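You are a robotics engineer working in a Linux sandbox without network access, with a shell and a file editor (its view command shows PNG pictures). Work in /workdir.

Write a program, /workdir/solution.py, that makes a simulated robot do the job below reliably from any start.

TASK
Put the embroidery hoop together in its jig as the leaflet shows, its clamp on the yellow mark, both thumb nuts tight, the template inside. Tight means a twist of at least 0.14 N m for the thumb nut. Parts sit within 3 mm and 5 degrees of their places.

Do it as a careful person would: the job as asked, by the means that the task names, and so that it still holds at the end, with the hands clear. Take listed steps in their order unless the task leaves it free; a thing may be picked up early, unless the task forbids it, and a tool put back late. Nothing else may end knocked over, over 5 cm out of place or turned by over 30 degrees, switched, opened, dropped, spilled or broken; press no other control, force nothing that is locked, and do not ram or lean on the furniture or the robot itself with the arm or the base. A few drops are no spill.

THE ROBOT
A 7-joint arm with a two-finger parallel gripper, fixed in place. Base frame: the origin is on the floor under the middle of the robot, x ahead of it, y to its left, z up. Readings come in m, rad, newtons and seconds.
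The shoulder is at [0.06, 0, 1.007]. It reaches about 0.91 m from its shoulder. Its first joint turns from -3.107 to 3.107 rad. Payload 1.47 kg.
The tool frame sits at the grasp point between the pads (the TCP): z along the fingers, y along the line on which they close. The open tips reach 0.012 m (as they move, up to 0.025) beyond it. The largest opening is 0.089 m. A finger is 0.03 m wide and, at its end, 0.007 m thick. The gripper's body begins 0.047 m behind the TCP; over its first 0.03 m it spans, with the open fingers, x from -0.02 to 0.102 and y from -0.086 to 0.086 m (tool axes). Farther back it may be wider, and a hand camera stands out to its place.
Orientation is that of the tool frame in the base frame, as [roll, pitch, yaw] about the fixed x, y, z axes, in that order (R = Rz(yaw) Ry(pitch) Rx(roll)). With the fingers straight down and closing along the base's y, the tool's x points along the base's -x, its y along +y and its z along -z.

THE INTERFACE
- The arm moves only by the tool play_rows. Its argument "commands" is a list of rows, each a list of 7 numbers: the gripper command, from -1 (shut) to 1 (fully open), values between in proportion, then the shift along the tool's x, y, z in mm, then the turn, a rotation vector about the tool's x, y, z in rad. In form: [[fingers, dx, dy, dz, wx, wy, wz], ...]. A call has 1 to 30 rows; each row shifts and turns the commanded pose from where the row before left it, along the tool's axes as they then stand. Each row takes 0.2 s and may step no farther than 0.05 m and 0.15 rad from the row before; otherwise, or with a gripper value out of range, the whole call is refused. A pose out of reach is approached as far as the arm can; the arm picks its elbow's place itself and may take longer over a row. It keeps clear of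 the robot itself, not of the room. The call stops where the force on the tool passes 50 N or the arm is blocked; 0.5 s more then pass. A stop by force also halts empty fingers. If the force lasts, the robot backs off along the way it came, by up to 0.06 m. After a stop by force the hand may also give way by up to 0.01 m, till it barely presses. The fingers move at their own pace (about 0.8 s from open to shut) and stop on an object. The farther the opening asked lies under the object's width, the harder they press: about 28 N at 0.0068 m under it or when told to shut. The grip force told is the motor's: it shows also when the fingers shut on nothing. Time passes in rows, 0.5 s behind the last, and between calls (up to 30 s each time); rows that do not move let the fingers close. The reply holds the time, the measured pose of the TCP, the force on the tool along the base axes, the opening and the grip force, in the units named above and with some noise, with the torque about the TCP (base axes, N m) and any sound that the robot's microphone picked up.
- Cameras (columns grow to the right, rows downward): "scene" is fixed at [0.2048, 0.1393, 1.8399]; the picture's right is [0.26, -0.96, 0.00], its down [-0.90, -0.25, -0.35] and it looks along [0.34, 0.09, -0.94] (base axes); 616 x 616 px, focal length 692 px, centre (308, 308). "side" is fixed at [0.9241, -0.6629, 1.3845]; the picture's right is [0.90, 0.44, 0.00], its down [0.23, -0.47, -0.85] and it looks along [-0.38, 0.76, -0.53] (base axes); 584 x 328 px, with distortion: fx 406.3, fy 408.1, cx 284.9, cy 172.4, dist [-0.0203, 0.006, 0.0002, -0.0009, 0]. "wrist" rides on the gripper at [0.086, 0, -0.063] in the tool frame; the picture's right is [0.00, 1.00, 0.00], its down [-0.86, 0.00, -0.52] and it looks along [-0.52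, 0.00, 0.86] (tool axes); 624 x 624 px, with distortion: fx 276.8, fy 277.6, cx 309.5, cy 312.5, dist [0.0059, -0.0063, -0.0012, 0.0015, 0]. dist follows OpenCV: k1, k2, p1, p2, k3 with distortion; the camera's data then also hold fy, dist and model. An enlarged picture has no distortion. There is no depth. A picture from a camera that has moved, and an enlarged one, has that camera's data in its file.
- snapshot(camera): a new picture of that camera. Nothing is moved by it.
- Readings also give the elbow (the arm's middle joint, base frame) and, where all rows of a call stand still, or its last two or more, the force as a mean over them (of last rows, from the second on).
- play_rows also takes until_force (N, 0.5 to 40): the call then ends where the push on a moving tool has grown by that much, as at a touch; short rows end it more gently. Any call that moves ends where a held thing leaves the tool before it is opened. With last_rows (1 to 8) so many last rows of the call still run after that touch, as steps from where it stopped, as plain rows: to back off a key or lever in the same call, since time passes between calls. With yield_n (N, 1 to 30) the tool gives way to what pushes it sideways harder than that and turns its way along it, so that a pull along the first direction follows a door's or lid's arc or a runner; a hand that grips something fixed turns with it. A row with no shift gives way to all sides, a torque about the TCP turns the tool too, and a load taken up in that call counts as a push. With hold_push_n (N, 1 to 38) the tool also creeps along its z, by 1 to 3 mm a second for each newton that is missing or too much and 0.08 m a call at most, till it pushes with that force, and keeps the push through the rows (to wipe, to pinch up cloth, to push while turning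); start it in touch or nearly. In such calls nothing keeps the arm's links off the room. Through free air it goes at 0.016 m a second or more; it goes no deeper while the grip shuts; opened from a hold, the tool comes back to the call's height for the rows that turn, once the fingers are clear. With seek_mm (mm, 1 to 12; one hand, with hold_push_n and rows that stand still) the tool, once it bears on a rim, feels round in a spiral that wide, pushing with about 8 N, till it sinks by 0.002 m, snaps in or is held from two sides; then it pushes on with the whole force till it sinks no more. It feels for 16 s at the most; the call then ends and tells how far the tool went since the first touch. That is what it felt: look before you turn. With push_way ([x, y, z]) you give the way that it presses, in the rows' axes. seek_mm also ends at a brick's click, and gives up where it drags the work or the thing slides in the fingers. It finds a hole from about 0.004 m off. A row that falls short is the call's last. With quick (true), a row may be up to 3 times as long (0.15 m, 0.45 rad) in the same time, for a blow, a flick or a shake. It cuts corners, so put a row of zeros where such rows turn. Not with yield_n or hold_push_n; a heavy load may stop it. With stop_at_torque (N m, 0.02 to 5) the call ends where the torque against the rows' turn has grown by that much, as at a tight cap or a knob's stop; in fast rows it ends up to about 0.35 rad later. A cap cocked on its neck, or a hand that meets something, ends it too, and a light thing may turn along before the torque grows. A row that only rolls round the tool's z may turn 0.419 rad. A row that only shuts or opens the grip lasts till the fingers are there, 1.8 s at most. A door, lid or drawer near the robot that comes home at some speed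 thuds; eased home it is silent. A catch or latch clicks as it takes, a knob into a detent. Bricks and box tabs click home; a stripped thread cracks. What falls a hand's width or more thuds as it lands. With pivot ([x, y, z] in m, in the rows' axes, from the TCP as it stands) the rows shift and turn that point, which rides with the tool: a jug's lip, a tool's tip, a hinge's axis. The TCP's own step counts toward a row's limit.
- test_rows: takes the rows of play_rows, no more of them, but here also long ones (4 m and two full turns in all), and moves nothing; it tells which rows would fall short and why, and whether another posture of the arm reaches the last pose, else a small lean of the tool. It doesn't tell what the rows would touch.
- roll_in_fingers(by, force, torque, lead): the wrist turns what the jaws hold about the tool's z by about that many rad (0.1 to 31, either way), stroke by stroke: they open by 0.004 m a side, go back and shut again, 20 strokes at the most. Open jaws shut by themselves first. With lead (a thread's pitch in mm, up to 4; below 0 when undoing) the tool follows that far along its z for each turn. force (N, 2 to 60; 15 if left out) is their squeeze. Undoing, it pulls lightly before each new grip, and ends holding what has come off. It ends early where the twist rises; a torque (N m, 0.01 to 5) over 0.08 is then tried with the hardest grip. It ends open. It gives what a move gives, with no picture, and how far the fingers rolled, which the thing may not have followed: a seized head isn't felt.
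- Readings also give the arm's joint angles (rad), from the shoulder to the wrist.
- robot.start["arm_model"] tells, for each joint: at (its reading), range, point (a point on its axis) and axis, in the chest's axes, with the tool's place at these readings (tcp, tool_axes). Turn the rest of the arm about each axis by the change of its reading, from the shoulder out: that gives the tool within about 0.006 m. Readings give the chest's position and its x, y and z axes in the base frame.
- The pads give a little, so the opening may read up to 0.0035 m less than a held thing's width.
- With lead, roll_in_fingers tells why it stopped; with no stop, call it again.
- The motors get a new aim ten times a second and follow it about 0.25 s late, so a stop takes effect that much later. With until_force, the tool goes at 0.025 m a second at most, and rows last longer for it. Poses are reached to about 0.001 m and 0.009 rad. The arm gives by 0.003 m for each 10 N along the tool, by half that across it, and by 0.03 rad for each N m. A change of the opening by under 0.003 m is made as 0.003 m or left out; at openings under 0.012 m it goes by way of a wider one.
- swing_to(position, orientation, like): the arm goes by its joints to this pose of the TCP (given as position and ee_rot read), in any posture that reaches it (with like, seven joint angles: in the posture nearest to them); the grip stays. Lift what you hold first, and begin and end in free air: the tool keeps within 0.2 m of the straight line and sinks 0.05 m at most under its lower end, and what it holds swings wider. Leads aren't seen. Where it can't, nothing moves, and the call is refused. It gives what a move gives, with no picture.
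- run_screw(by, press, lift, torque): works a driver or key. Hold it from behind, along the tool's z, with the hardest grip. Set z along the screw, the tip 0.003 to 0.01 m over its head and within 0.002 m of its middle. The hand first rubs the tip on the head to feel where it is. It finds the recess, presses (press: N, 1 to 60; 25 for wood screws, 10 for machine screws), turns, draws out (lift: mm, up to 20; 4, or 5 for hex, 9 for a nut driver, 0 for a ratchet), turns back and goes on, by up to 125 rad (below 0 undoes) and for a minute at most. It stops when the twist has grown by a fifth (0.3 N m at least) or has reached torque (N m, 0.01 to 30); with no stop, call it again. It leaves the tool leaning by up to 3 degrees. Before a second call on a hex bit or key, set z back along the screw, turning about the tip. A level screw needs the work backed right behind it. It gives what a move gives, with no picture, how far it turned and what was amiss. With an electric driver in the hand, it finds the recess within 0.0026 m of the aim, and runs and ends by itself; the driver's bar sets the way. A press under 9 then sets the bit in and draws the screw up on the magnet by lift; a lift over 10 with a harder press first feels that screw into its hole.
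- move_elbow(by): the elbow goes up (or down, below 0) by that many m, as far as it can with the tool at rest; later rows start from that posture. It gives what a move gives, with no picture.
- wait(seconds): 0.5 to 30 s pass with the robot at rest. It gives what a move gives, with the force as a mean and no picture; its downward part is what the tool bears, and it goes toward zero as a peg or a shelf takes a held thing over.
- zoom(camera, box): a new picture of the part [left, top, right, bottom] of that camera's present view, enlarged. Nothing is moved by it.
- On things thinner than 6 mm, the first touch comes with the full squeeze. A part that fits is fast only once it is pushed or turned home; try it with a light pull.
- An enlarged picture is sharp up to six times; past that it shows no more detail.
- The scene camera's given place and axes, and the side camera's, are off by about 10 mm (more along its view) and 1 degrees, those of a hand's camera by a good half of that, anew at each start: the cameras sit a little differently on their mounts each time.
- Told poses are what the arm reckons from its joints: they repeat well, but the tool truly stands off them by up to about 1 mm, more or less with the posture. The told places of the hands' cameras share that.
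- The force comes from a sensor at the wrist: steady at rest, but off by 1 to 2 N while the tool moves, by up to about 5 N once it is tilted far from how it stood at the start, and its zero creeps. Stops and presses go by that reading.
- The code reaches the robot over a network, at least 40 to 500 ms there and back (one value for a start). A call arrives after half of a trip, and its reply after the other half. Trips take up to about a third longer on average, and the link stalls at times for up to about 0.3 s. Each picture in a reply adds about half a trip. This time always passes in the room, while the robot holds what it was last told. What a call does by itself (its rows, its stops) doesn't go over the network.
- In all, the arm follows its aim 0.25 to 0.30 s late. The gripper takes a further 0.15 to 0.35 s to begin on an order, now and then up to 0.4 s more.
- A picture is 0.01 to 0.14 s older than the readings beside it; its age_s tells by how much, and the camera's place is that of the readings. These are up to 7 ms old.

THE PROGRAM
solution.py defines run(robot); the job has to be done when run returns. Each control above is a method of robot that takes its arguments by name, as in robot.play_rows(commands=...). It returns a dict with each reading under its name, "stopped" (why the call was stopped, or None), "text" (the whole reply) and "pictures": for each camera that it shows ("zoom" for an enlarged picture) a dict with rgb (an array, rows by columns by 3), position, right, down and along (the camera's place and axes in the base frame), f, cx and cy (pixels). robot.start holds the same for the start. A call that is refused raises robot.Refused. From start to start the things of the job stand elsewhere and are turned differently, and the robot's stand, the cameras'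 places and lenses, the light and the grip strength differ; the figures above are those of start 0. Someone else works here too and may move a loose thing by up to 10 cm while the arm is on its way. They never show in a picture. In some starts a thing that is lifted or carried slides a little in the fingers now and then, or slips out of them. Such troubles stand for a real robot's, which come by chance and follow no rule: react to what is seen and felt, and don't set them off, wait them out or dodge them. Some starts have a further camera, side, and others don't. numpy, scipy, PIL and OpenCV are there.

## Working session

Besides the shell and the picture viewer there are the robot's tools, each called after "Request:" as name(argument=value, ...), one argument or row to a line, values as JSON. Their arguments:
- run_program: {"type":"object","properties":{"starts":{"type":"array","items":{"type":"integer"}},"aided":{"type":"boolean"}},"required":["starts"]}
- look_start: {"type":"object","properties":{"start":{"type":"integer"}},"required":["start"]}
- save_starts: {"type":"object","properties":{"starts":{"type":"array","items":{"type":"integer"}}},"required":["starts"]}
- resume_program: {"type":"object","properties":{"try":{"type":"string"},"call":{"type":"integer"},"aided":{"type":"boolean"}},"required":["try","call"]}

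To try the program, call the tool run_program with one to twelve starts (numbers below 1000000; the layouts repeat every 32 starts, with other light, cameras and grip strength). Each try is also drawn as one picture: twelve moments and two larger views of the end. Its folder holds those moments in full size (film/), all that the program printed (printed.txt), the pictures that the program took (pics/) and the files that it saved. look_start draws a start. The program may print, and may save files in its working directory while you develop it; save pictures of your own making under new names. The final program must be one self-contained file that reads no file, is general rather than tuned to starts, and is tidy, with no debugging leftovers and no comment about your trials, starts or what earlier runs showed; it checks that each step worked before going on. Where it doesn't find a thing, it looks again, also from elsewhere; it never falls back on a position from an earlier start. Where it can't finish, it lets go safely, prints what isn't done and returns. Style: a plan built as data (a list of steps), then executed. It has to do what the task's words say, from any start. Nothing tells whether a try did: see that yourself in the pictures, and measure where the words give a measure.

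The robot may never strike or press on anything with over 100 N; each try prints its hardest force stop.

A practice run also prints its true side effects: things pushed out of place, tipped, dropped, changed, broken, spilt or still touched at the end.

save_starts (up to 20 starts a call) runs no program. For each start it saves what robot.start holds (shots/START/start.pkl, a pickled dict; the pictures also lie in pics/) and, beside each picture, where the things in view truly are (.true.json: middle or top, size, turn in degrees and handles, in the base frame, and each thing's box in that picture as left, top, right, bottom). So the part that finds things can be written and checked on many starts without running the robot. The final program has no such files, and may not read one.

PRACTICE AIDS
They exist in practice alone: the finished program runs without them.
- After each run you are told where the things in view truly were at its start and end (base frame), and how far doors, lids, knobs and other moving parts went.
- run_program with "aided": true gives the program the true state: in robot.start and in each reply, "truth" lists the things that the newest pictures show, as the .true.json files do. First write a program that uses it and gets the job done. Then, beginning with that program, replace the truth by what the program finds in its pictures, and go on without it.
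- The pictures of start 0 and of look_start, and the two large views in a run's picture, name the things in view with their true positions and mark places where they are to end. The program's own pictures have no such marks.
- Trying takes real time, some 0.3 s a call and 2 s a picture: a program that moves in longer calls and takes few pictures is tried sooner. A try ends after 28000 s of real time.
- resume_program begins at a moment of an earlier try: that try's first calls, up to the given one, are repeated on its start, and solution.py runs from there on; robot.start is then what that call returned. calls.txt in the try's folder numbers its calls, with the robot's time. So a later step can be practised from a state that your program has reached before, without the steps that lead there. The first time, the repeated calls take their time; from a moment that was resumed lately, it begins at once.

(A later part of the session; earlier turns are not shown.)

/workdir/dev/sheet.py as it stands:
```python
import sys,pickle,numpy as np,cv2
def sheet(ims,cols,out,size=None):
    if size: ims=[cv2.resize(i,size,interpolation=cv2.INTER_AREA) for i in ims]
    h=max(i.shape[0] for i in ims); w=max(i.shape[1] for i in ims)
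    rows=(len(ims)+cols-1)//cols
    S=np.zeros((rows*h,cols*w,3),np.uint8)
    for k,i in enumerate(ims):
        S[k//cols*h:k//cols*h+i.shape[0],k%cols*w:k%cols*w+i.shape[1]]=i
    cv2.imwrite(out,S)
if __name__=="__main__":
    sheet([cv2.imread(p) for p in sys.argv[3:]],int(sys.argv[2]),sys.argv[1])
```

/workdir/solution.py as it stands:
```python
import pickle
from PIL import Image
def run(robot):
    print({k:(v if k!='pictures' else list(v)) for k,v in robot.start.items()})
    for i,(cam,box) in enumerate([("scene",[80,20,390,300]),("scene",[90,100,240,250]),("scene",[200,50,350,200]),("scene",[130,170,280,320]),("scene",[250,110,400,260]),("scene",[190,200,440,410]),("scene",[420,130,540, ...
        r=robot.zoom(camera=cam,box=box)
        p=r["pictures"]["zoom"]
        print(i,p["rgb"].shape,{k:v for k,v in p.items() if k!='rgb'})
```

```bash
cd /workdir; cat > dev/base.py <<'EOF'
import numpy as np, cv2, pickle, time
from scipy.spatial.transform import Rotation as Rot
def rpy(R): return Rot.from_matrix(R).as_euler('xyz').tolist()
def Rz(a): return Rot.from_rotvec([0,0,a]).as_matrix()
def down(xdir, tilt=0.0):
    x=np.array([np.cos(xdir),np.sin(xdir),0]); z=np.array([0,0,-1.0])
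    return np.c_[x,np.cross(z,x),z]@Rot.from_rotvec([0,tilt,0]).as_matrix()
class B:
    def __init__(s,robot):
        s.r=robot; s.last=robot.start; s.g=1.0; s.log=[]
    def call(s,name,**k):
        r=getattr(s.r,name)(**k)
        if 'position' in r: s.last=r
        s.log.append((name,k,{a:b for a,b in r.items()}))
        return r
    @property
    def p(s): return np.array(s.last['position'])
    @property
    def R(s): return Rot.from_euler('xyz',s.last['ee_rot']).as_matrix()
    def rows(s,p,R,step=0.03,ang=0.12,g=None):
        if g is not None: s.g=g
        p0,R0=s.p,s.R
        w=Rot.from_matrix(R0.T@R).as_rotvec(); d=np.array(p)-p0
        n=max(1,int(np.ceil(max(np.linalg.norm(d)/step,np.linalg.norm(w)/ang))))
        out=[]
        for i in range(n):
            Ri=R0@Rot.from_rotvec(w*i/n).as_matrix()
            out.append([s.g,*(Ri.T@d/n*1000).tolist(),*(w/n).tolist()])
        return out
    def move(s,p,R=None,step=0.03,ang=0.12,g=None,**k):
        if R is None: R=s.R
        rows=s.rows(p,R,step,ang,g)
        for i in range(0,len(rows),30):
            r=s.call('play_rows',commands=rows[i:i+30],**k)
            if r['stopped']: print('stopped',r['stopped']); break
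        return r
    def grip(s,g,n=1):
        s.g=g
        return s.call('play_rows',commands=[[g,0,0,0,0,0,0]]*n)
    def swing(s,p,R,like=None):
        k={} if like is None else {'like':list(like)}
        return s.call('swing_to',position=list(map(float,p)),orientation=rpy(R),**k)
    def save(s,name='log.pkl'): pickle.dump(s.log,open(name,'wb'))
EOF
cat > dev/e1.py <<'EOF'
def run(robot):
    b=B(robot)
    try: go(b,robot)
    finally: b.save()
def go(b,robot):
    yaw=np.radians(-45); J=np.array([0.611,0.242,0]); RJ=Rz(yaw)
    def at(x,y,z): return J+RJ@np.array([x,y,z])
    def show(tag,r): print(tag,list(r['pictures']),r['text'].replace('\n',' | '))
    like=[0.3,0.3,0,1.6,0,1.3,-2.8]
    front=yaw-np.pi/2
    r=b.swing(at(0,-0.12,0.95),down(front),like=[0.3,0.0,0,1.6,0,1.3,2.8]); show('swing',r)
    r=b.call('snapshot',camera='wrist'); show('snap',r)
    for k,(x,y,z,a,t) in enumerate([(0,-0.06,0.88,0,0),(0.02,-0.04,0.86,0.7,0),(0.04,-0.02,0.86,1.4,0),(0,-0.04,0.86,0.7,-0.3),(0,-0.04,0.84,0.0,0.3),(-0.05,-0.03,0.82,0,0),(0.05,-0.03,0.82,0,0)]):
        p=at(x,y,z);R=down(front+a,t)
        r=b.move(p,R); show('move',r); print('   err',(b.p-p).round(4),Rot.from_matrix(R.T@b.R).as_rotvec().round(4))
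        r=b.call('snapshot',camera='wrist'); show('snap',r)
        r=b.call('zoom',camera='wrist',box=[156,120,468,432]); show('zoom',r)
    b.move(at(0,-0.19,0.85),down(front))
    for g in (1,0.5,0,-0.5,-0.8,-1):
        r=b.grip(g); show('grip %s'%g,r)
        r=b.call('zoom',camera='wrist',box=[156,260,468,572])
        r=b.move(at(0,-0.19,0.785),down(front))
        r=b.move(at(0,-0.19,0.745),down(front),step=0.002,until_force=4); show('touch',r)
        r=b.call('wait',seconds=0.5); show('wait',r)
        r=b.move(at(0,-0.19,0.80),down(front))
    b.grip(1)
    b.move(at(0,-0.19,0.9),down(front))
    r=b.call('test_rows',commands=[[1,-400,0,0,0,0,0]]); print(r)
EOF
cat dev/base.py dev/e1.py > solution.py
```

```text
(no output)
```

Request:
run_program(
  starts=[0],
)

```text
start 0: the program ran to its end; ended at 72 s after 63 calls; force stops 0; side effects: none; picture: runs/003_start0/film.png
truly, at the start (base frame, m): outer ring middle [0.295, 0.266, 0.751], turned 42.0 degrees; inner ring middle [0.893, 0.023, 0.761], turned 137.0 degrees; hoop arm middle [0.636, -0.064, 0.769], turned -45.0 degrees; hoop arm middle [0.68, -0.021, 0.769], turned -45.0 degrees; centring template middle [0.472, 0.522, 0.76], turned 153.0 degrees; thumb nut middle [0.55, 0.034, 0.754], turned 116.0 degrees; thumb nut middle [0.434, 0.362, 0.754], turned 17.0 degrees; arm rest middle [0.658, -0.043, 0.753], turned -45.0 degrees
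truly, at the end (base frame, m): outer ring middle [0.295, 0.266, 0.751], turned 42.0 degrees; inner ring middle [0.893, 0.023, 0.761], turned 137.0 degrees; hoop arm middle [0.636, -0.064, 0.769], turned -45.0 degrees; hoop arm middle [0.68, -0.021, 0.769], turned -45.0 degrees; centring template middle [0.472, 0.522, 0.76], turned 153.0 degrees; thumb nut middle [0.55, 0.034, 0.754], turned 116.0 degrees; thumb nut middle [0.434, 0.362, 0.754], turned 17.0 degrees; hoop jig middle [0.61, 0.242, 0.763], turned -45.0 degrees; hoop board middle [0.633, 0.265, 0.743], turned -45.0 degrees; arm rest middle [0.658, -0.043, 0.753], turned -45.0 degrees; leaflet middle [0.773, 0.406, 0.879], turned -45.0 degrees
se now lies on the row's line, as far along as the tool got
wait [] time: 60.7 | position: [0.4768, 0.1076, 0.7711] | ee_rot: [3.14, 0.005, -2.353] | contact_force: [0.1, -0.2, 0.1] | mean force: [-0.11, -0.48, 0.35] | moment: [0.03, 0.02, 0.01] | width: 0.0081 | grasp_force: 0.1 | joint angles: [0.422, 0.239, -0.164, 2.398, 0.089, 0.504, 2.539] | elbow: [0.173, 0.0411, 1.2789] | chest position: [-0.0001, 0.0001, 1.0069] | chest axes: [[1.0, 0.0, 0.0], [0.0, 1.0, 0.0], [0.0, 0.0, 1.0]]
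grip -1 [] time: 62.9 | position: [0.4762, 0.1076, 0.8005] | ee_rot: [-3.14, -0.007, -2.355] | contact_force: [-0.1, -0.3, 0.2] | mean force: [-0.08, -0.33, 0.04] | moment: [0.05, -0.01, -0.01] | width: 0.0 | grasp_force: 22.0 | joint angles: [0.438, 0.164, -0.182, 2.384, 0.044, 0.6, 2.578] | elbow: [0.1542, 0.0328, 1.2881] | joints allow a turn about the tool's z of: [0.524, -5.76] | chest position: [-0.0001, 0.0001, 1.0069] | chest axes: [[1.0, 0.0, 0.0], [0.0, 1.0, 0.0], [0.0, 0.0, 1.0]]
stopped stopped in row 10: the force on the tool changed by as much as was asked; the commanded pose now lies on the row's line, as far along as the tool got
touch [] time: 66.8 | position: [0.4774, 0.1077, 0.7707] | ee_rot: [3.14, 0.003, -2.353] | contact_force: [-0.1, -0.2, 0.3] | moment: [0.03, -0.01, 0.0] | width: 0.0 | grasp_force: 22.6 | joint angles: [0.424, 0.243, -0.166, 2.395, 0.089, 0.506, 2.538] | elbow: [0.1738, 0.0421, 1.279] | joints allow a turn about the tool's z of: [1.222, -6.283] | chest position: [-0.0001, 0.0001, 1.0069] | chest axes: [[1.0, 0.0, 0.0], [0.0, 1.0, 0.0], [0.0, 0.0, 1.0]] | stopped in row 10: the force on the tool changed by as much as was asked; the commanded pose now lies on the row's line, as far along as the tool got
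wait [] time: 67.9 | position: [0.4773, 0.1077, 0.7707] | ee_rot: [3.14, 0.003, -2.353] | contact_force: [0.1, -0.2, 0.5] | mean force: [-0.12, -0.16, 0.42] | moment: [0.04, 0.02, 0.0] | width: 0.0 | grasp_force: 22.4 | joint angles: [0.424, 0.243, -0.166, 2.395, 0.089, 0.506, 2.538] | elbow: [0.1738, 0.0421, 1.279] | chest position: [-0.0001, 0.0001, 1.0069] | chest axes: [[1.0, 0.0, 0.0], [0.0, 1.0, 0.0], [0.0, 0.0, 1.0]]
{'stopped': None, 'text': 'would fall short: row 1 (row 1: the arm is stretched; short by 0.096 m and 0.0 rad; no clear posture reaches the last pose from here)', 'would fall short': 'row 1 (row 1: the arm is stretched; short by 0.096 m and 0.0 rad; no clear posture reaches the last pose from here)', 'pictures': {}}
```

```bash
cd /workdir; ls runs/003_start0 runs/003_start0/pics | head -70; sed -e 's/| chest position.*axes: \[\[[^|]*\]\]//' -e 's/| elbow: [^|]*//' runs/003_start0/printed.txt | grep -v '^snap\|^zoom' | cut -c1-420
```

```text
runs/003_start0:
calls.txt
film
film.png
log.pkl
pics
printed.txt
solution.py

runs/003_start0/pics:
000_scene.json
000_scene.png
000_side.json
000_side.png
000_wrist.json
000_wrist.png
002_wrist.json
002_wrist.png
004_wrist.json
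004_wrist.png
006_zoom.json
006_zoom.png
008_wrist.json
008_wrist.png
009_zoom.json
009_zoom.png
011_wrist.json
011_wrist.png
012_zoom.json
012_zoom.png
015_wrist.json
015_wrist.png
016_zoom.json
016_zoom.png
018_wrist.json
018_wrist.png
019_zoom.json
019_zoom.png
022_wrist.json
022_wrist.png
023_zoom.json
023_zoom.png
025_wrist.json
025_wrist.png
026_zoom.json
026_zoom.png
030_zoom.json
030_zoom.png
037_zoom.json
037_zoom.png
044_zoom.json
044_zoom.png
051_zoom.json
051_zoom.png
058_zoom.json
058_zoom.png
065_zoom.json
065_zoom.png
swing [] time: 3.2 | position: [0.5263, 0.1573, 0.9499] | ee_rot: [-3.14, 0.002, -2.36] | contact_force: [0.0, 0.0, 0.3] | moment: [0.0, 0.01, 0.0] | width: 0.0888 | grasp_force: 0.1 | joint angles: [0.445, 0.089, -0.122, 1.988, 0.01, 1.065, 2.676] 
move [] time: 4.9 | position: [0.5686, 0.2001, 0.8802] | ee_rot: [3.14, -0.003, -2.353] | contact_force: [-0.1, -0.1, 0.1] | moment: [0.02, -0.02, 0.0] | width: 0.0888 | grasp_force: 0.0 | joint angles: [0.461, 0.347, -0.094, 1.85, 0.04, 0.951, 2.7] | joints allow a turn about the tool's z of: [0.349, -6.283] 
   err [0.     0.0005 0.0002] [-0.0016  0.003  -0.0032]
move [] time: 7.3 | position: [0.5959, 0.1986, 0.8595] | ee_rot: [-3.138, -0.002, -1.656] | contact_force: [-0.4, -0.2, 0.1] | moment: [0.04, -0.06, 0.0] | width: 0.0888 | grasp_force: 0.0 | joint angles: [0.356, 0.447, 0.0, 1.763, -0.005, 0.929, 2.016] | joints allow a turn about the tool's z of: [1.222, -5.585] 
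   err [-0.001  -0.001  -0.0005] [ 0.0036  0.002  -0.0002]
move [] time: 9.7 | position: [0.6252, 0.1999, 0.8594] | ee_rot: [3.142, 0.0, -0.955] | contact_force: [-0.3, -0.3, 0.0] | moment: [0.04, -0.04, -0.01] | width: 0.0888 | grasp_force: 0.0 | joint angles: [0.251, 0.541, 0.11, 1.62, -0.066, 0.984, 1.335] | joints allow a turn about the tool's z of: [1.92, -4.887] 
   err [ 0.0001  0.0003 -0.0006] [ 0.0004 -0.     -0.0012]
move [] time: 12.3 | position: [0.5828, 0.2139, 0.8614] | ee_rot: [3.138, 0.3, -1.662] | contact_force: [0.1, -0.3, 0.1] | moment: [0.05, 0.02, 0.0] | width: 0.0888 | grasp_force: 0.1 | joint angles: [0.194, 0.368, 0.124, 1.927, 0.34, 0.764, 1.73] | joints allow a turn about the tool's z of: [1.396, -5.585] 
   err [0.0001 0.0002 0.0014] [-0.0019 -0.      0.0055]
move [] time: 15.9 | position: [0.5837, 0.213, 0.8388] | ee_rot: [3.136, -0.296, -2.351] | contact_force: [0.0, 0.0, 0.2] | moment: [0.0, 0.01, 0.0] | width: 0.0888 | grasp_force: 0.1 | joint angles: [0.525, 0.684, -0.136, 1.419, -0.019, 1.321, 2.768] | joints allow a turn about the tool's z of: [0.349, -6.283] 
   err [ 0.001  -0.0007 -0.0012] [-0.0041 -0.004  -0.005 ]
move [] time: 17.7 | position: [0.5542, 0.2571, 0.8199] | ee_rot: [-3.138, -0.004, -2.356] | contact_force: [0.1, -0.3, -0.1] | moment: [0.05, 0.03, 0.0] | width: 0.0888 | grasp_force: 0.0 | joint angles: [0.565, 0.469, -0.094, 1.857, 0.052, 0.82, 2.803] | joints allow a turn about the tool's z of: [0.873, -6.283] 
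   err [-0.0002  0.001  -0.0001] [ 0.0036  0.004  -0.0002]
move [] time: 19.7 | position: [0.6252, 0.186, 0.82] | ee_rot: [3.138, 0.007, -2.354] | contact_force: [-0.4, -0.2, 0.3] | moment: [0.05, -0.05, 0.0] | width: 0.0888 | grasp_force: 0.1 | joint angles: [0.415, 0.581, -0.119, 1.679, 0.091, 0.881, 2.613] | joints allow a turn about the tool's z of: [0.873, -6.283] 
   err [0.0001 0.0006 0.    ] [-0.0036 -0.007  -0.0022]
grip 1 [] time: 23.8 | position: [0.4759, 0.1078, 0.8514] | ee_rot: [-3.138, -0.003, -2.356] | contact_force: [0.1, -0.3, -0.2] | mean force: [0.04, -0.34, -0.04] | moment: [0.05, 0.02, 0.0] | width: 0.0888 | grasp_force: 0.2 | joint angles: [0.431, 0.044, -0.176, 2.353, 0.005, 0.747, 2.609] | joints allow a turn about the tool's z of: [0.349, -5.585] 
stopped stopped in row 16: the force on the tool changed by as much as was asked; the commanded pose now lies on the row's line, as far along as the tool got
touch [] time: 29.2 | position: [0.4768, 0.1077, 0.7588] | ee_rot: [-3.14, -0.003, -2.356] | contact_force: [0.1, -0.4, 0.8] | moment: [0.07, 0.04, 0.01] | width: 0.0888 | grasp_force: 0.1 | joint angles: [0.414, 0.278, -0.152, 2.393, 0.082, 0.478, 2.553] | joints allow a turn about the tool's z of: [1.222, -6.283]  | stopped in row 16: the force on the tool changed by as much as was asked; the commanded pose now lie
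wait [] time: 30.4 | position: [0.4769, 0.1077, 0.7588] | ee_rot: [-3.138, -0.003, -2.356] | contact_force: [0.0, -0.5, 0.4] | mean force: [-0.04, -0.44, 0.29] | moment: [0.07, 0.01, 0.0] | width: 0.0888 | grasp_force: 0.1 | joint angles: [0.415, 0.278, -0.152, 2.393, 0.08, 0.478, 2.553] 
grip 0.5 [] time: 33.0 | position: [0.4767, 0.1074, 0.7997] | ee_rot: [3.136, 0.0, -2.356] | contact_force: [-0.6, -0.3, -0.2] | mean force: [-0.35, -0.31, 0.06] | moment: [0.04, -0.09, 0.0] | width: 0.0669 | grasp_force: 0.1 | joint angles: [0.419, 0.166, -0.166, 2.386, 0.056, 0.595, 2.566] | joints allow a turn about the tool's z of: [0.524, -5.76] 
stopped stopped in row 13: the force on the tool changed by as much as was asked; the commanded pose now lies on the row's line, as far along as the tool got
touch [] time: 37.4 | position: [0.4767, 0.1075, 0.7659] | ee_rot: [-3.138, 0.0, -2.356] | contact_force: [-0.4, -1.0, 1.2] | moment: [0.15, 0.03, 0.01] | width: 0.0672 | grasp_force: 0.3 | joint angles: [0.419, 0.255, -0.157, 2.398, 0.077, 0.49, 2.553] | joints allow a turn about the tool's z of: [1.222, -6.283]  | stopped in row 13: the force on the tool changed by as much as was asked; the commanded pose now lies 
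wait [] time: 38.6 | position: [0.4767, 0.1075, 0.7659] | ee_rot: [-3.136, 0.0, -2.356] | contact_force: [-0.7, -0.4, 0.8] | mean force: [-0.6, -0.56, 1.03] | moment: [0.06, -0.01, 0.02] | width: 0.0672 | grasp_force: 0.9 | joint angles: [0.419, 0.255, -0.159, 2.398, 0.075, 0.49, 2.555] 
grip 0 [] time: 41.0 | position: [0.4766, 0.1073, 0.7997] | ee_rot: [3.136, -0.002, -2.365] | contact_force: [-0.1, -0.4, 0.0] | mean force: [-0.04, -0.37, 0.06] | moment: [0.06, 0.0, 0.0] | width: 0.0448 | grasp_force: 0.0 | joint angles: [0.426, 0.166, -0.173, 2.384, 0.058, 0.597, 2.573] | joints allow a turn about the tool's z of: [0.524, -5.76] 
stopped stopped in row 11: the force on the tool changed by as much as was asked; the commanded pose now lies on the row's line, as far along as the tool got
touch [] time: 45.0 | position: [0.4774, 0.108, 0.7698] | ee_rot: [3.14, 0.004, -2.351] | contact_force: [-0.2, -0.2, 0.8] | moment: [0.03, -0.04, 0.01] | width: 0.0448 | grasp_force: 0.2 | joint angles: [0.417, 0.246, -0.157, 2.393, 0.086, 0.504, 2.539] | joints allow a turn about the tool's z of: [1.222, -6.283]  | stopped in row 11: the force on the tool changed by as much as was asked; the commanded pose now lies
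wait [] time: 46.1 | position: [0.4772, 0.1079, 0.7699] | ee_rot: [3.14, 0.004, -2.351] | contact_force: [-0.4, -0.1, 0.7] | mean force: [-0.25, -0.19, 0.58] | moment: [0.01, -0.06, 0.0] | width: 0.0448 | grasp_force: 0.0 | joint angles: [0.417, 0.244, -0.157, 2.395, 0.087, 0.504, 2.539] 
grip -0.5 [] time: 48.5 | position: [0.4759, 0.1075, 0.8002] | ee_rot: [-3.14, -0.005, -2.361] | contact_force: [0.0, -0.3, 0.0] | mean force: [-0.04, -0.28, 0.09] | moment: [0.04, 0.01, 0.0] | width: 0.0221 | grasp_force: 0.1 | joint angles: [0.433, 0.162, -0.175, 2.388, 0.042, 0.599, 2.587] | joints allow a turn about the tool's z of: [0.524, -5.76] 
stopped stopped in row 10: the force on the tool changed by as much as was asked; the commanded pose now lies on the row's line, as far along as the tool got
touch [] time: 52.4 | position: [0.477, 0.108, 0.7717] | ee_rot: [3.141, 0.005, -2.353] | contact_force: [-0.9, -0.7, 2.3] | moment: [-0.04, -0.02, 0.0] | width: 0.0221 | grasp_force: 0.0 | joint angles: [0.421, 0.239, -0.161, 2.396, 0.086, 0.506, 2.541] | joints allow a turn about the tool's z of: [0.524, -6.283]  | stopped in row 10: the force on the tool changed by as much as was asked; the commanded pose now lies
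wait [] time: 53.5 | position: [0.4769, 0.108, 0.7717] | ee_rot: [3.14, 0.005, -2.353] | contact_force: [-0.5, -0.2, 0.2] | mean force: [-0.31, -0.18, 0.35] | moment: [0.04, -0.06, -0.01] | width: 0.0221 | grasp_force: 0.1 | joint angles: [0.419, 0.239, -0.161, 2.398, 0.087, 0.504, 2.541] 
grip -0.8 [] time: 55.7 | position: [0.4769, 0.1079, 0.7998] | ee_rot: [-3.14, -0.007, -2.361] | contact_force: [-0.3, -0.4, 0.1] | mean force: [-0.21, -0.18, 0.16] | moment: [0.06, -0.04, 0.0] | width: 0.0081 | grasp_force: 0.2 | joint angles: [0.436, 0.168, -0.178, 2.382, 0.044, 0.599, 2.585] | joints allow a turn about the tool's z of: [0.524, -5.76] 
stopped stopped in row 10: the force on the tool changed by as much as was asked; the commanded pose now lies on the row's line, as far along as the tool got
touch [] time: 59.5 | position: [0.4771, 0.1076, 0.7711] | ee_rot: [3.142, 0.005, -2.353] | contact_force: [0.3, -0.4, 0.5] | moment: [0.09, 0.0, 0.0] | width: 0.0081 | grasp_force: 0.0 | joint angles: [0.422, 0.241, -0.164, 2.396, 0.087, 0.504, 2.539] | joints allow a turn about the tool's z of: [1.222, -6.283]  | stopped in row 10: the force on the tool changed by as much as was asked; the commanded pose now lies o
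wait [] time: 60.7 | position: [0.4768, 0.1076, 0.7711] | ee_rot: [3.14, 0.005, -2.353] | contact_force: [0.1, -0.2, 0.1] | mean force: [-0.11, -0.48, 0.35] | moment: [0.03, 0.02, 0.01] | width: 0.0081 | grasp_force: 0.1 | joint angles: [0.422, 0.239, -0.164, 2.398, 0.089, 0.504, 2.539] 
grip -1 [] time: 62.9 | position: [0.4762, 0.1076, 0.8005] | ee_rot: [-3.14, -0.007, -2.355] | contact_force: [-0.1, -0.3, 0.2] | mean force: [-0.08, -0.33, 0.04] | moment: [0.05, -0.01, -0.01] | width: 0.0 | grasp_force: 22.0 | joint angles: [0.438, 0.164, -0.182, 2.384, 0.044, 0.6, 2.578] | joints allow a turn about the tool's z of: [0.524, -5.76] 
stopped stopped in row 10: the force on the tool changed by as much as was asked; the commanded pose now lies on the row's line, as far along as the tool got
touch [] time: 66.8 | position: [0.4774, 0.1077, 0.7707] | ee_rot: [3.14, 0.003, -2.353] | contact_force: [-0.1, -0.2, 0.3] | moment: [0.03, -0.01, 0.0] | width: 0.0 | grasp_force: 22.6 | joint angles: [0.424, 0.243, -0.166, 2.395, 0.089, 0.506, 2.538] | joints allow a turn about the tool's z of: [1.222, -6.283]  | stopped in row 10: the force on the tool changed by as much as was asked; the commanded pose now lies o
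wait [] time: 67.9 | position: [0.4773, 0.1077, 0.7707] | ee_rot: [3.14, 0.003, -2.353] | contact_force: [0.1, -0.2, 0.5] | mean force: [-0.12, -0.16, 0.42] | moment: [0.04, 0.02, 0.0] | width: 0.0 | grasp_force: 22.4 | joint angles: [0.424, 0.243, -0.166, 2.395, 0.089, 0.506, 2.538] 
{'stopped': None, 'text': 'would fall short: row 1 (row 1: the arm is stretched; short by 0.096 m and 0.0 rad; no clear posture reaches the last pose from here)', 'would fall short': 'row 1 (row 1: the arm is stretched; short by 0.096 m and 0.0 rad; no clear posture reaches the last pose from here)', 'pictures': {}}
```

```bash
cd /workdir; P=runs/003_start0/pics; python3 dev/sheet.py dev/s1.png 3 $P/002_wrist.png $P/004_wrist.png $P/011_wrist.png $P/023_zoom.png $P/030_zoom.png $P/051_zoom.png; cat $P/023_zoom.json $P/022_wrist.json; head -12 runs/003_start0/calls.txt
```

```text
{"position": [0.4939, 0.1973, 0.8819], "right": [-0.7076, 0.7067, -0.0026], "down": [0.6055, 0.6082, 0.5133], "along": [0.3643, 0.3617, -0.8582], "f": 554.0, "cx": 307.8, "cy": 384.0, "age_s": 0.02}{"position": [0.4939, 0.1976, 0.882], "right": [-0.7077, 0.7065, -0.003], "down": [0.605, 0.6082, 0.5139], "along": [0.3648, 0.3619, -0.8579], "f": 276.8, "cx": 309.5, "cy": 312.5, "fy": 277.6, "dist": [0.0059, -0.0063, -0.0012, 0.0015, 0], "model": "radial", "age_s": 0.023}1 3.2 s swing_to
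2 3.3 s snapshot
3 4.9 s play_rows
4 5.1 s snapshot
5 5.3 s zoom
6 7.3 s play_rows
7 7.5 s snapshot
8 7.7 s zoom
9 9.7 s play_rows
10 9.9 s snapshot
11 10.1 s zoom
12 12.3 s play_rows
```

View /workdir/dev/s1.png

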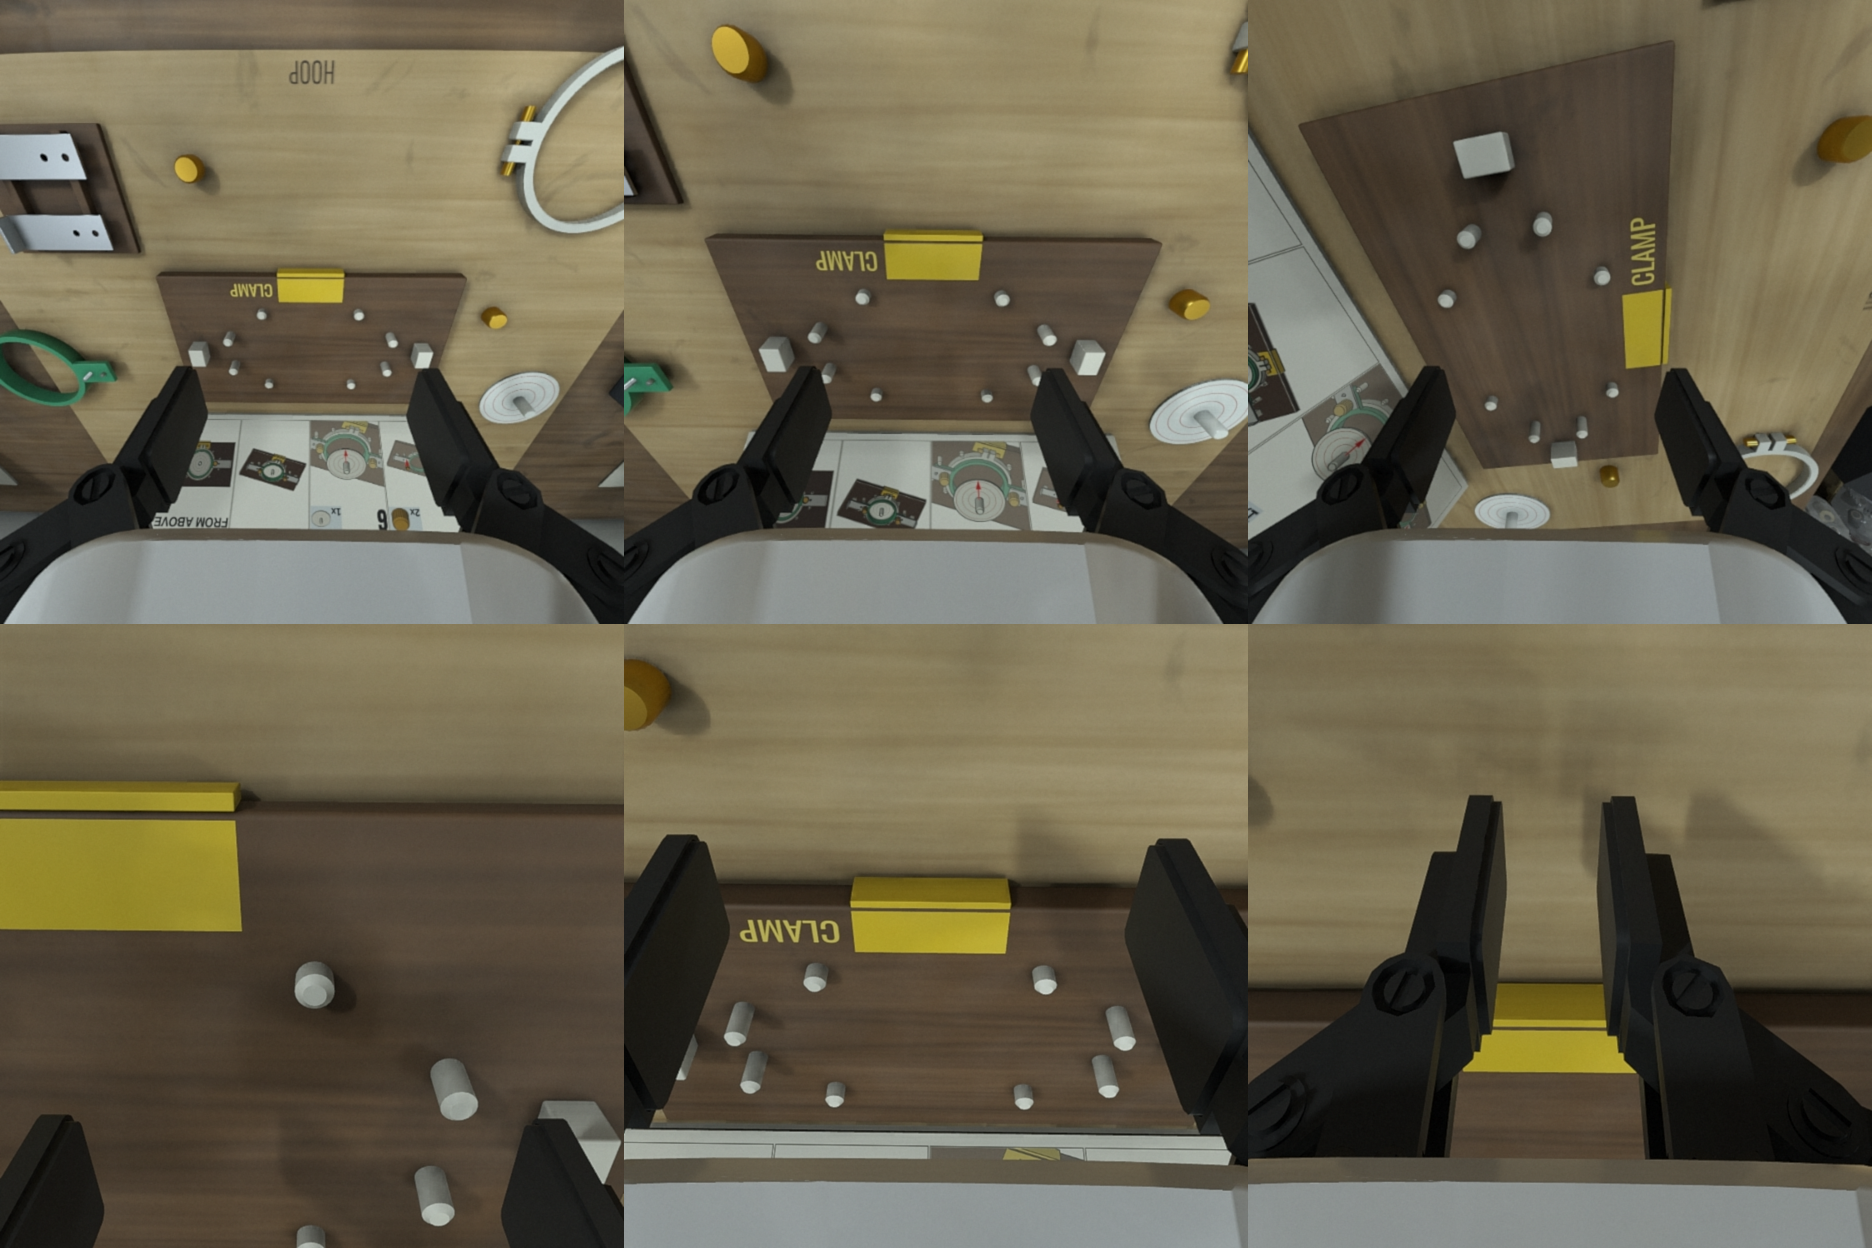

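```bash
cd /workdir; cat > dev/e2.py <<'EOF'
def run(robot):
    b=B(robot)
    try: go(b,robot)
    finally: b.save()
def zoom_at(b,P,rad,tag):
    R=b.R;C=b.p+R@np.array([0.086,0,-0.063]); A=R@np.array([[0,-0.8558,-0.5173],[1,0,0],[0,-0.5173,0.8558]])
    q=A.T@(P-C); u=277*q[0]/q[2]+309.5; v=277*q[1]/q[2]+312.5; h=max(52,min(311,277*rad/q[2]))
    u=np.clip(u,h,624-h); v=np.clip(v,h,624-h)
    r=b.call('zoom',camera='wrist',box=[int(u-h),int(v-h),int(u+h),int(v+h)]); r['tag']=tag; b.log[-1][2]['tag']=tag
def go(b,robot):
    yaw=np.radians(-45); J=np.array([0.5055,0.3500,0]); RJ=Rz(yaw)
    def at(x,y,z): return J+RJ@np.array([x,y,z])
    front=yaw-np.pi/2
    def look(P,a,t,h,rad,tag,off=0.03):
        R=down(front+a,t); p=P+R@np.array([off,0,-h])
        r=b.move(p,R); b.call('wait',seconds=0.5)
        print(tag,(b.p-p).round(4),b.last['joint angles'])
        zoom_at(b,P,rad,tag)
    r=b.swing(at(0,-0.12,0.95),down(front),like=[0.3,0.0,0,1.6,0,1.3,2.8])
    for a,t,h in [(0,0,.17),(0.5,-0.4,.17),(0.5,0.3,.17),(1.0,0,.15),(1.57,0,.17),(1.57,-0.4,.17),(2.2,0,.17),(3.0,0,.2)]:
        look(at(0,-0.02,0.76),a,t,h,0.17,'jig',off=0.0 if a>2 else 0.02)
    for x,y,a in[(0.09,0,1.57),(0.09,0,0.3),(-0.09,0,0.3),(-0.09,0,1.57)]:
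        look(at(x,y,0.765),a,0,0.075,0.06,'jigc',off=0.01)
    for tag,P,rad,h in [('outer',at(-0.267,-0.129,0.75),0.09,0.10),('templ',at(-0.29,0.03,0.75),0.065,0.10),('nut',at(0.084,-0.127,0.755),0.02,0.05),('arm',at(0.235,-0.168,0.765),0.07,0.08),('inner',at(0.311,-0.014,0.76),0.11,0.11)]:
        b.move(b.p*[1,1,0]+[0,0,0.92]); b.move(P*[1,1,0]+[0,0,0.92],down(front+0.3))
        for a,t in [(0.3,0),(0.3,-0.35),(1.0,0),(1.7,0)]:
            look(P,a,t,h,rad,tag,off=0.015)
        if tag=='inner':
            for s in (1,-1):
                Q=P+s*0.08*(RJ@np.array([np.cos(-.14),np.sin(-.14),0]))+[0,0,0.005]
                for a,t in [(0.3,0),(0.3,-0.3),(1.5,0)]:
                    look(Q,a,t,0.06,0.03,'ear',off=0.0)
        if tag=='outer':
            Q=P+0.07*(RJ@np.array([np.sin(np.radians(-171)),-np.cos(np.radians(-171)),0]))
            for a,t in [(0.3,0),(1.5,0)]:
                look(Q,a,t,0.06,0.035,'clamp',off=0.0)
        if tag=='arm':
            for Q in (at(0.21,-0.137,0.763),at(0.27,-0.137,0.763)):
              for a,t in [(0.3,0),(1.5,0)]:
                look(Q,a,t,0.06,0.03,'armc',off=0.0)
    b.move(b.p*[1,1,0]+[0,0,0.95])
EOF
cat dev/base.py dev/e2.py > solution.py
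```

```text
(no output)
```

Request:
run_program(
  starts=[7],
  aided=true,
)

```text
start 7: the program ran to its end; ended at 226 s after 144 calls; force stops 0; side effects: none; picture: runs/004_start7/film.png
truly, at the start (base frame, m): outer ring middle [0.224, 0.446, 0.751], turned 144.0 degrees; inner ring middle [0.714, 0.119, 0.761], turned -53.0 degrees; hoop arm middle [0.53, 0.042, 0.769], turned -45.0 degrees; hoop arm middle [0.573, 0.086, 0.769], turned -45.0 degrees; centring template middle [0.32, 0.575, 0.76], turned 47.0 degrees; thumb nut middle [0.25, 0.276, 0.754], turned -116.0 degrees; thumb nut middle [0.474, 0.2, 0.754], turned 123.0 degrees; hoop jig middle [0.504, 0.349, 0.763], turned -45.0 degrees; hoop board middle [0.527, 0.371, 0.743], turned -45.0 degrees; arm rest middle [0.552, 0.064, 0.753], turned -45.0 degrees; leaflet middle [0.667, 0.512, 0.879], turned -45.0 degrees
truly, at the end (base frame, m): outer ring middle [0.224, 0.446, 0.751], turned 144.0 degrees; inner ring middle [0.714, 0.119, 0.761], turned -53.0 degrees; hoop arm middle [0.53, 0.042, 0.769], turned -45.0 degrees; hoop arm middle [0.573, 0.086, 0.769], turned -45.0 degrees; centring template middle [0.32, 0.575, 0.76], turned 47.0 degrees; thumb nut middle [0.25, 0.276, 0.754], turned -116.0 degrees; thumb nut middle [0.474, 0.2, 0.754], turned 123.0 degrees; arm rest middle [0.552, 0.064, 0.753], turned -45.0 degrees; hoop jig middle [0.504, 0.349, 0.763], turned -45.0 degrees; hoop board middle [0.527, 0.371, 0.743], turned -45.0 degrees; leaflet middle [0.667, 0.512, 0.879], turned -45.0 degrees; new drive wheel middle [0.93, -0.103, 0.768], turned 45.0 degrees; peg block middle [0.93, -0.103, 0.753], turned -45.0 degrees
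truly, parts that move: order carton right wall turns from 90 (shut) to 0 (open) degrees: 2 at the start, 2 to 2 on the way, 2 at the end; order carton right bottom flap turns from 90 (shut) to 0 (open) degrees: -0 at the start, -0 to -0 on the way, -0 at the end
uter [-0.     -0.0003  0.    ] [3.0, 0.358, -1.628, 2.611, 0.876, 0.316, 2.677]
outer [-0.0001 -0.0008 -0.0004] [2.372, 0.401, -1.22, 2.208, 0.51, 0.855, 2.187]
outer [0.     0.0011 0.0011] [2.189, 0.335, -1.04, 2.171, 0.391, 0.838, 1.557]
clamp [ 0.0002 -0.0001  0.0002] [1.984, 0.674, -0.916, 1.888, 0.674, 0.916, 2.796]
clamp [-0.      0.0002  0.0001] [1.813, 0.567, -0.702, 1.902, 0.48, 0.845, 1.719]
templ [-0.0001 -0.     -0.0002] [1.768, 0.813, -0.867, 1.496, 0.661, 1.14, 2.827]
templ [-0.0007  0.0005 -0.0003] [2.018, 0.571, -0.887, 2.04, 0.836, 0.489, 2.644]
templ [ 0.0007 -0.0011 -0.0005] [1.662, 0.761, -0.731, 1.489, 0.545, 1.103, 2.176]
templ [-0.0001  0.0007  0.0004] [1.566, 0.752, -0.616, 1.438, 0.452, 1.094, 1.529]
nut [-0.0004 -0.      0.0006] [1.443, 0.379, -1.014, 2.293, 0.504, 0.705, 2.121]
nut [ 0.0007  0.0007 -0.0001] [1.213, 0.187, -0.801, 2.503, 1.018, 0.403, 1.562]
nut [ 0.0003 -0.0005  0.0007] [1.299, 0.349, -0.885, 2.269, 0.435, 0.691, 1.459]
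nut [-0.0005  0.0004  0.0001] [1.143, 0.333, -0.726, 2.232, 0.353, 0.688, 0.827]
arm [-0.0007  0.     -0.0001] [1.037, 0.387, -0.977, 2.124, 0.431, 0.84, 1.857]
arm [-0.0002  0.0002  0.0002] [0.81, 0.23, -0.853, 2.302, 0.817, 0.693, 1.393]
arm [ 0.0005 -0.0002 -0.0004] [0.88, 0.368, -0.822, 2.084, 0.368, 0.834, 1.196]
arm [-0.0008  0.0002  0.0005] [0.777, 0.361, -0.707, 2.049, 0.314, 0.84, 0.546]
armc [ 0.0003 -0.0003 -0.0001] [1.051, 0.501, -0.904, 2.049, 0.534, 0.84, 1.89]
armc [ 0.0004 -0.0005 -0.0005] [0.864, 0.417, -0.695, 2.056, 0.368, 0.794, 0.808]
armc [0.0003 0.0006 0.0003] [0.887, 0.614, -0.876, 1.892, 0.595, 0.918, 1.777]
armc [-0.0007 -0.      0.0009] [0.695, 0.508, -0.641, 1.911, 0.396, 0.85, 0.707]
inner [-0.0004 -0.0003  0.0003] [0.632, 0.892, -0.778, 1.223, 0.616, 1.26, 1.918]
inner [ 0.0004  0.0007 -0.0002] [0.564, 0.67, -0.674, 1.625, 0.89, 0.972, 1.562]
inner [-0.0002 -0.      0.    ] [0.531, 0.888, -0.642, 1.15, 0.513, 1.258, 1.272]
inner [-0.0004 -0.0001 -0.0001] [0.464, 0.908, -0.545, 1.072, 0.44, 1.274, 0.63]
ear [0.001  0.0003 0.0002] [0.349, 1.145, -0.668, 0.81, 0.621, 1.333, 1.918]
ear [-0.0003 -0.0003  0.0007] [0.356, 0.941, -0.604, 1.23, 0.864, 1.084, 1.632]
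ear [ 0.0001 -0.0002  0.0001] [0.297, 1.107, -0.515, 0.824, 0.478, 1.3, 0.764]
ear [ 0.0003  0.0008 -0.0002] [0.826, 0.869, -0.768, 1.414, 0.634, 1.112, 2.011]
ear [-0.0003 -0.0002  0.0006] [0.791, 0.693, -0.7, 1.716, 0.902, 0.862, 1.702]
ear [0.     0.0001 0.0001] [0.707, 0.794, -0.578, 1.433, 0.473, 1.052, 0.892]
```

```bash
cd /workdir; cat > dev/ld.py <<'EOF'
import pickle,numpy as np,cv2
def load(run):
    L=pickle.load(open(f'/workdir/runs/{run}/log.pkl','rb'))
    out=[];last=None
    for name,k,r in L:
        if 'position' in r: last=r
        for cam,p in r.get('pictures',{}).items():
            out.append(dict(tag=r.get('tag'),pic=p,cam=k.get('camera'),reply=r,last=last,name=name))
    return out
EOF
python3 - <<'EOF'
import sys; sys.path.insert(0,'dev')
from ld import *; from sheet import sheet
V=load('004_start7')
print([(i,v['tag']) for i,v in enumerate(V)]); print(V[0]['reply'].keys()); print({k:v for k,v in V[0]['pic'].items() if k!='rgb'})
ims=[V[i]['pic']['rgb'][...,::-1] for i in (8,12,16,18,22,23)]
sheet(ims,3,'dev/s1.png')
ims=[V[i]['pic']['rgb'][...,::-1] for i in (26,31,32,35,38,39)]
sheet(ims,3,'dev/s2.png')
EOF
```

```text
[(0, 'jig'), (1, 'jig'), (2, 'jig'), (3, 'jig'), (4, 'jig'), (5, 'jig'), (6, 'jig'), (7, 'jig'), (8, 'jigc'), (9, 'jigc'), (10, 'jigc'), (11, 'jigc'), (12, 'outer'), (13, 'outer'), (14, 'outer'), (15, 'outer'), (16, 'clamp'), (17, 'clamp'), (18, 'templ'), (19, 'templ'), (20, 'templ'), (21, 'templ'), (22, 'nut'), (23, 'nut'), (24, 'nut'), (25, 'nut'), (26, 'arm'), (27, 'arm'), (28, 'arm'), (29, 'arm'), (30, 'armc'), (31, 'armc'), (32, 'armc'), (33, 'armc'), (34, 'inner'), (35, 'inner'), (36, 'inner'), (37, 'inner'), (38, 'ear'), (39, 'ear'), (40, 'ear'), (41, 'ear'), (42, 'ear'), (43, 'ear')]
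dict_keys(['stopped', 'text', '1.68 times; it has an f, cx and cy of its own', 'truth', 'pictures', 'tag'])
{'position': array([0.4154, 0.2614, 0.9918]), 'right': array([-0.7074,  0.7068, -0.0043]), 'down': array([0.6047, 0.6083, 0.5141]), 'along': array([ 0.366 ,  0.361 , -0.8577]), 'f': 465.4, 'cx': 313.1, 'cy': 365.7, 'age_s': 0.033}
```

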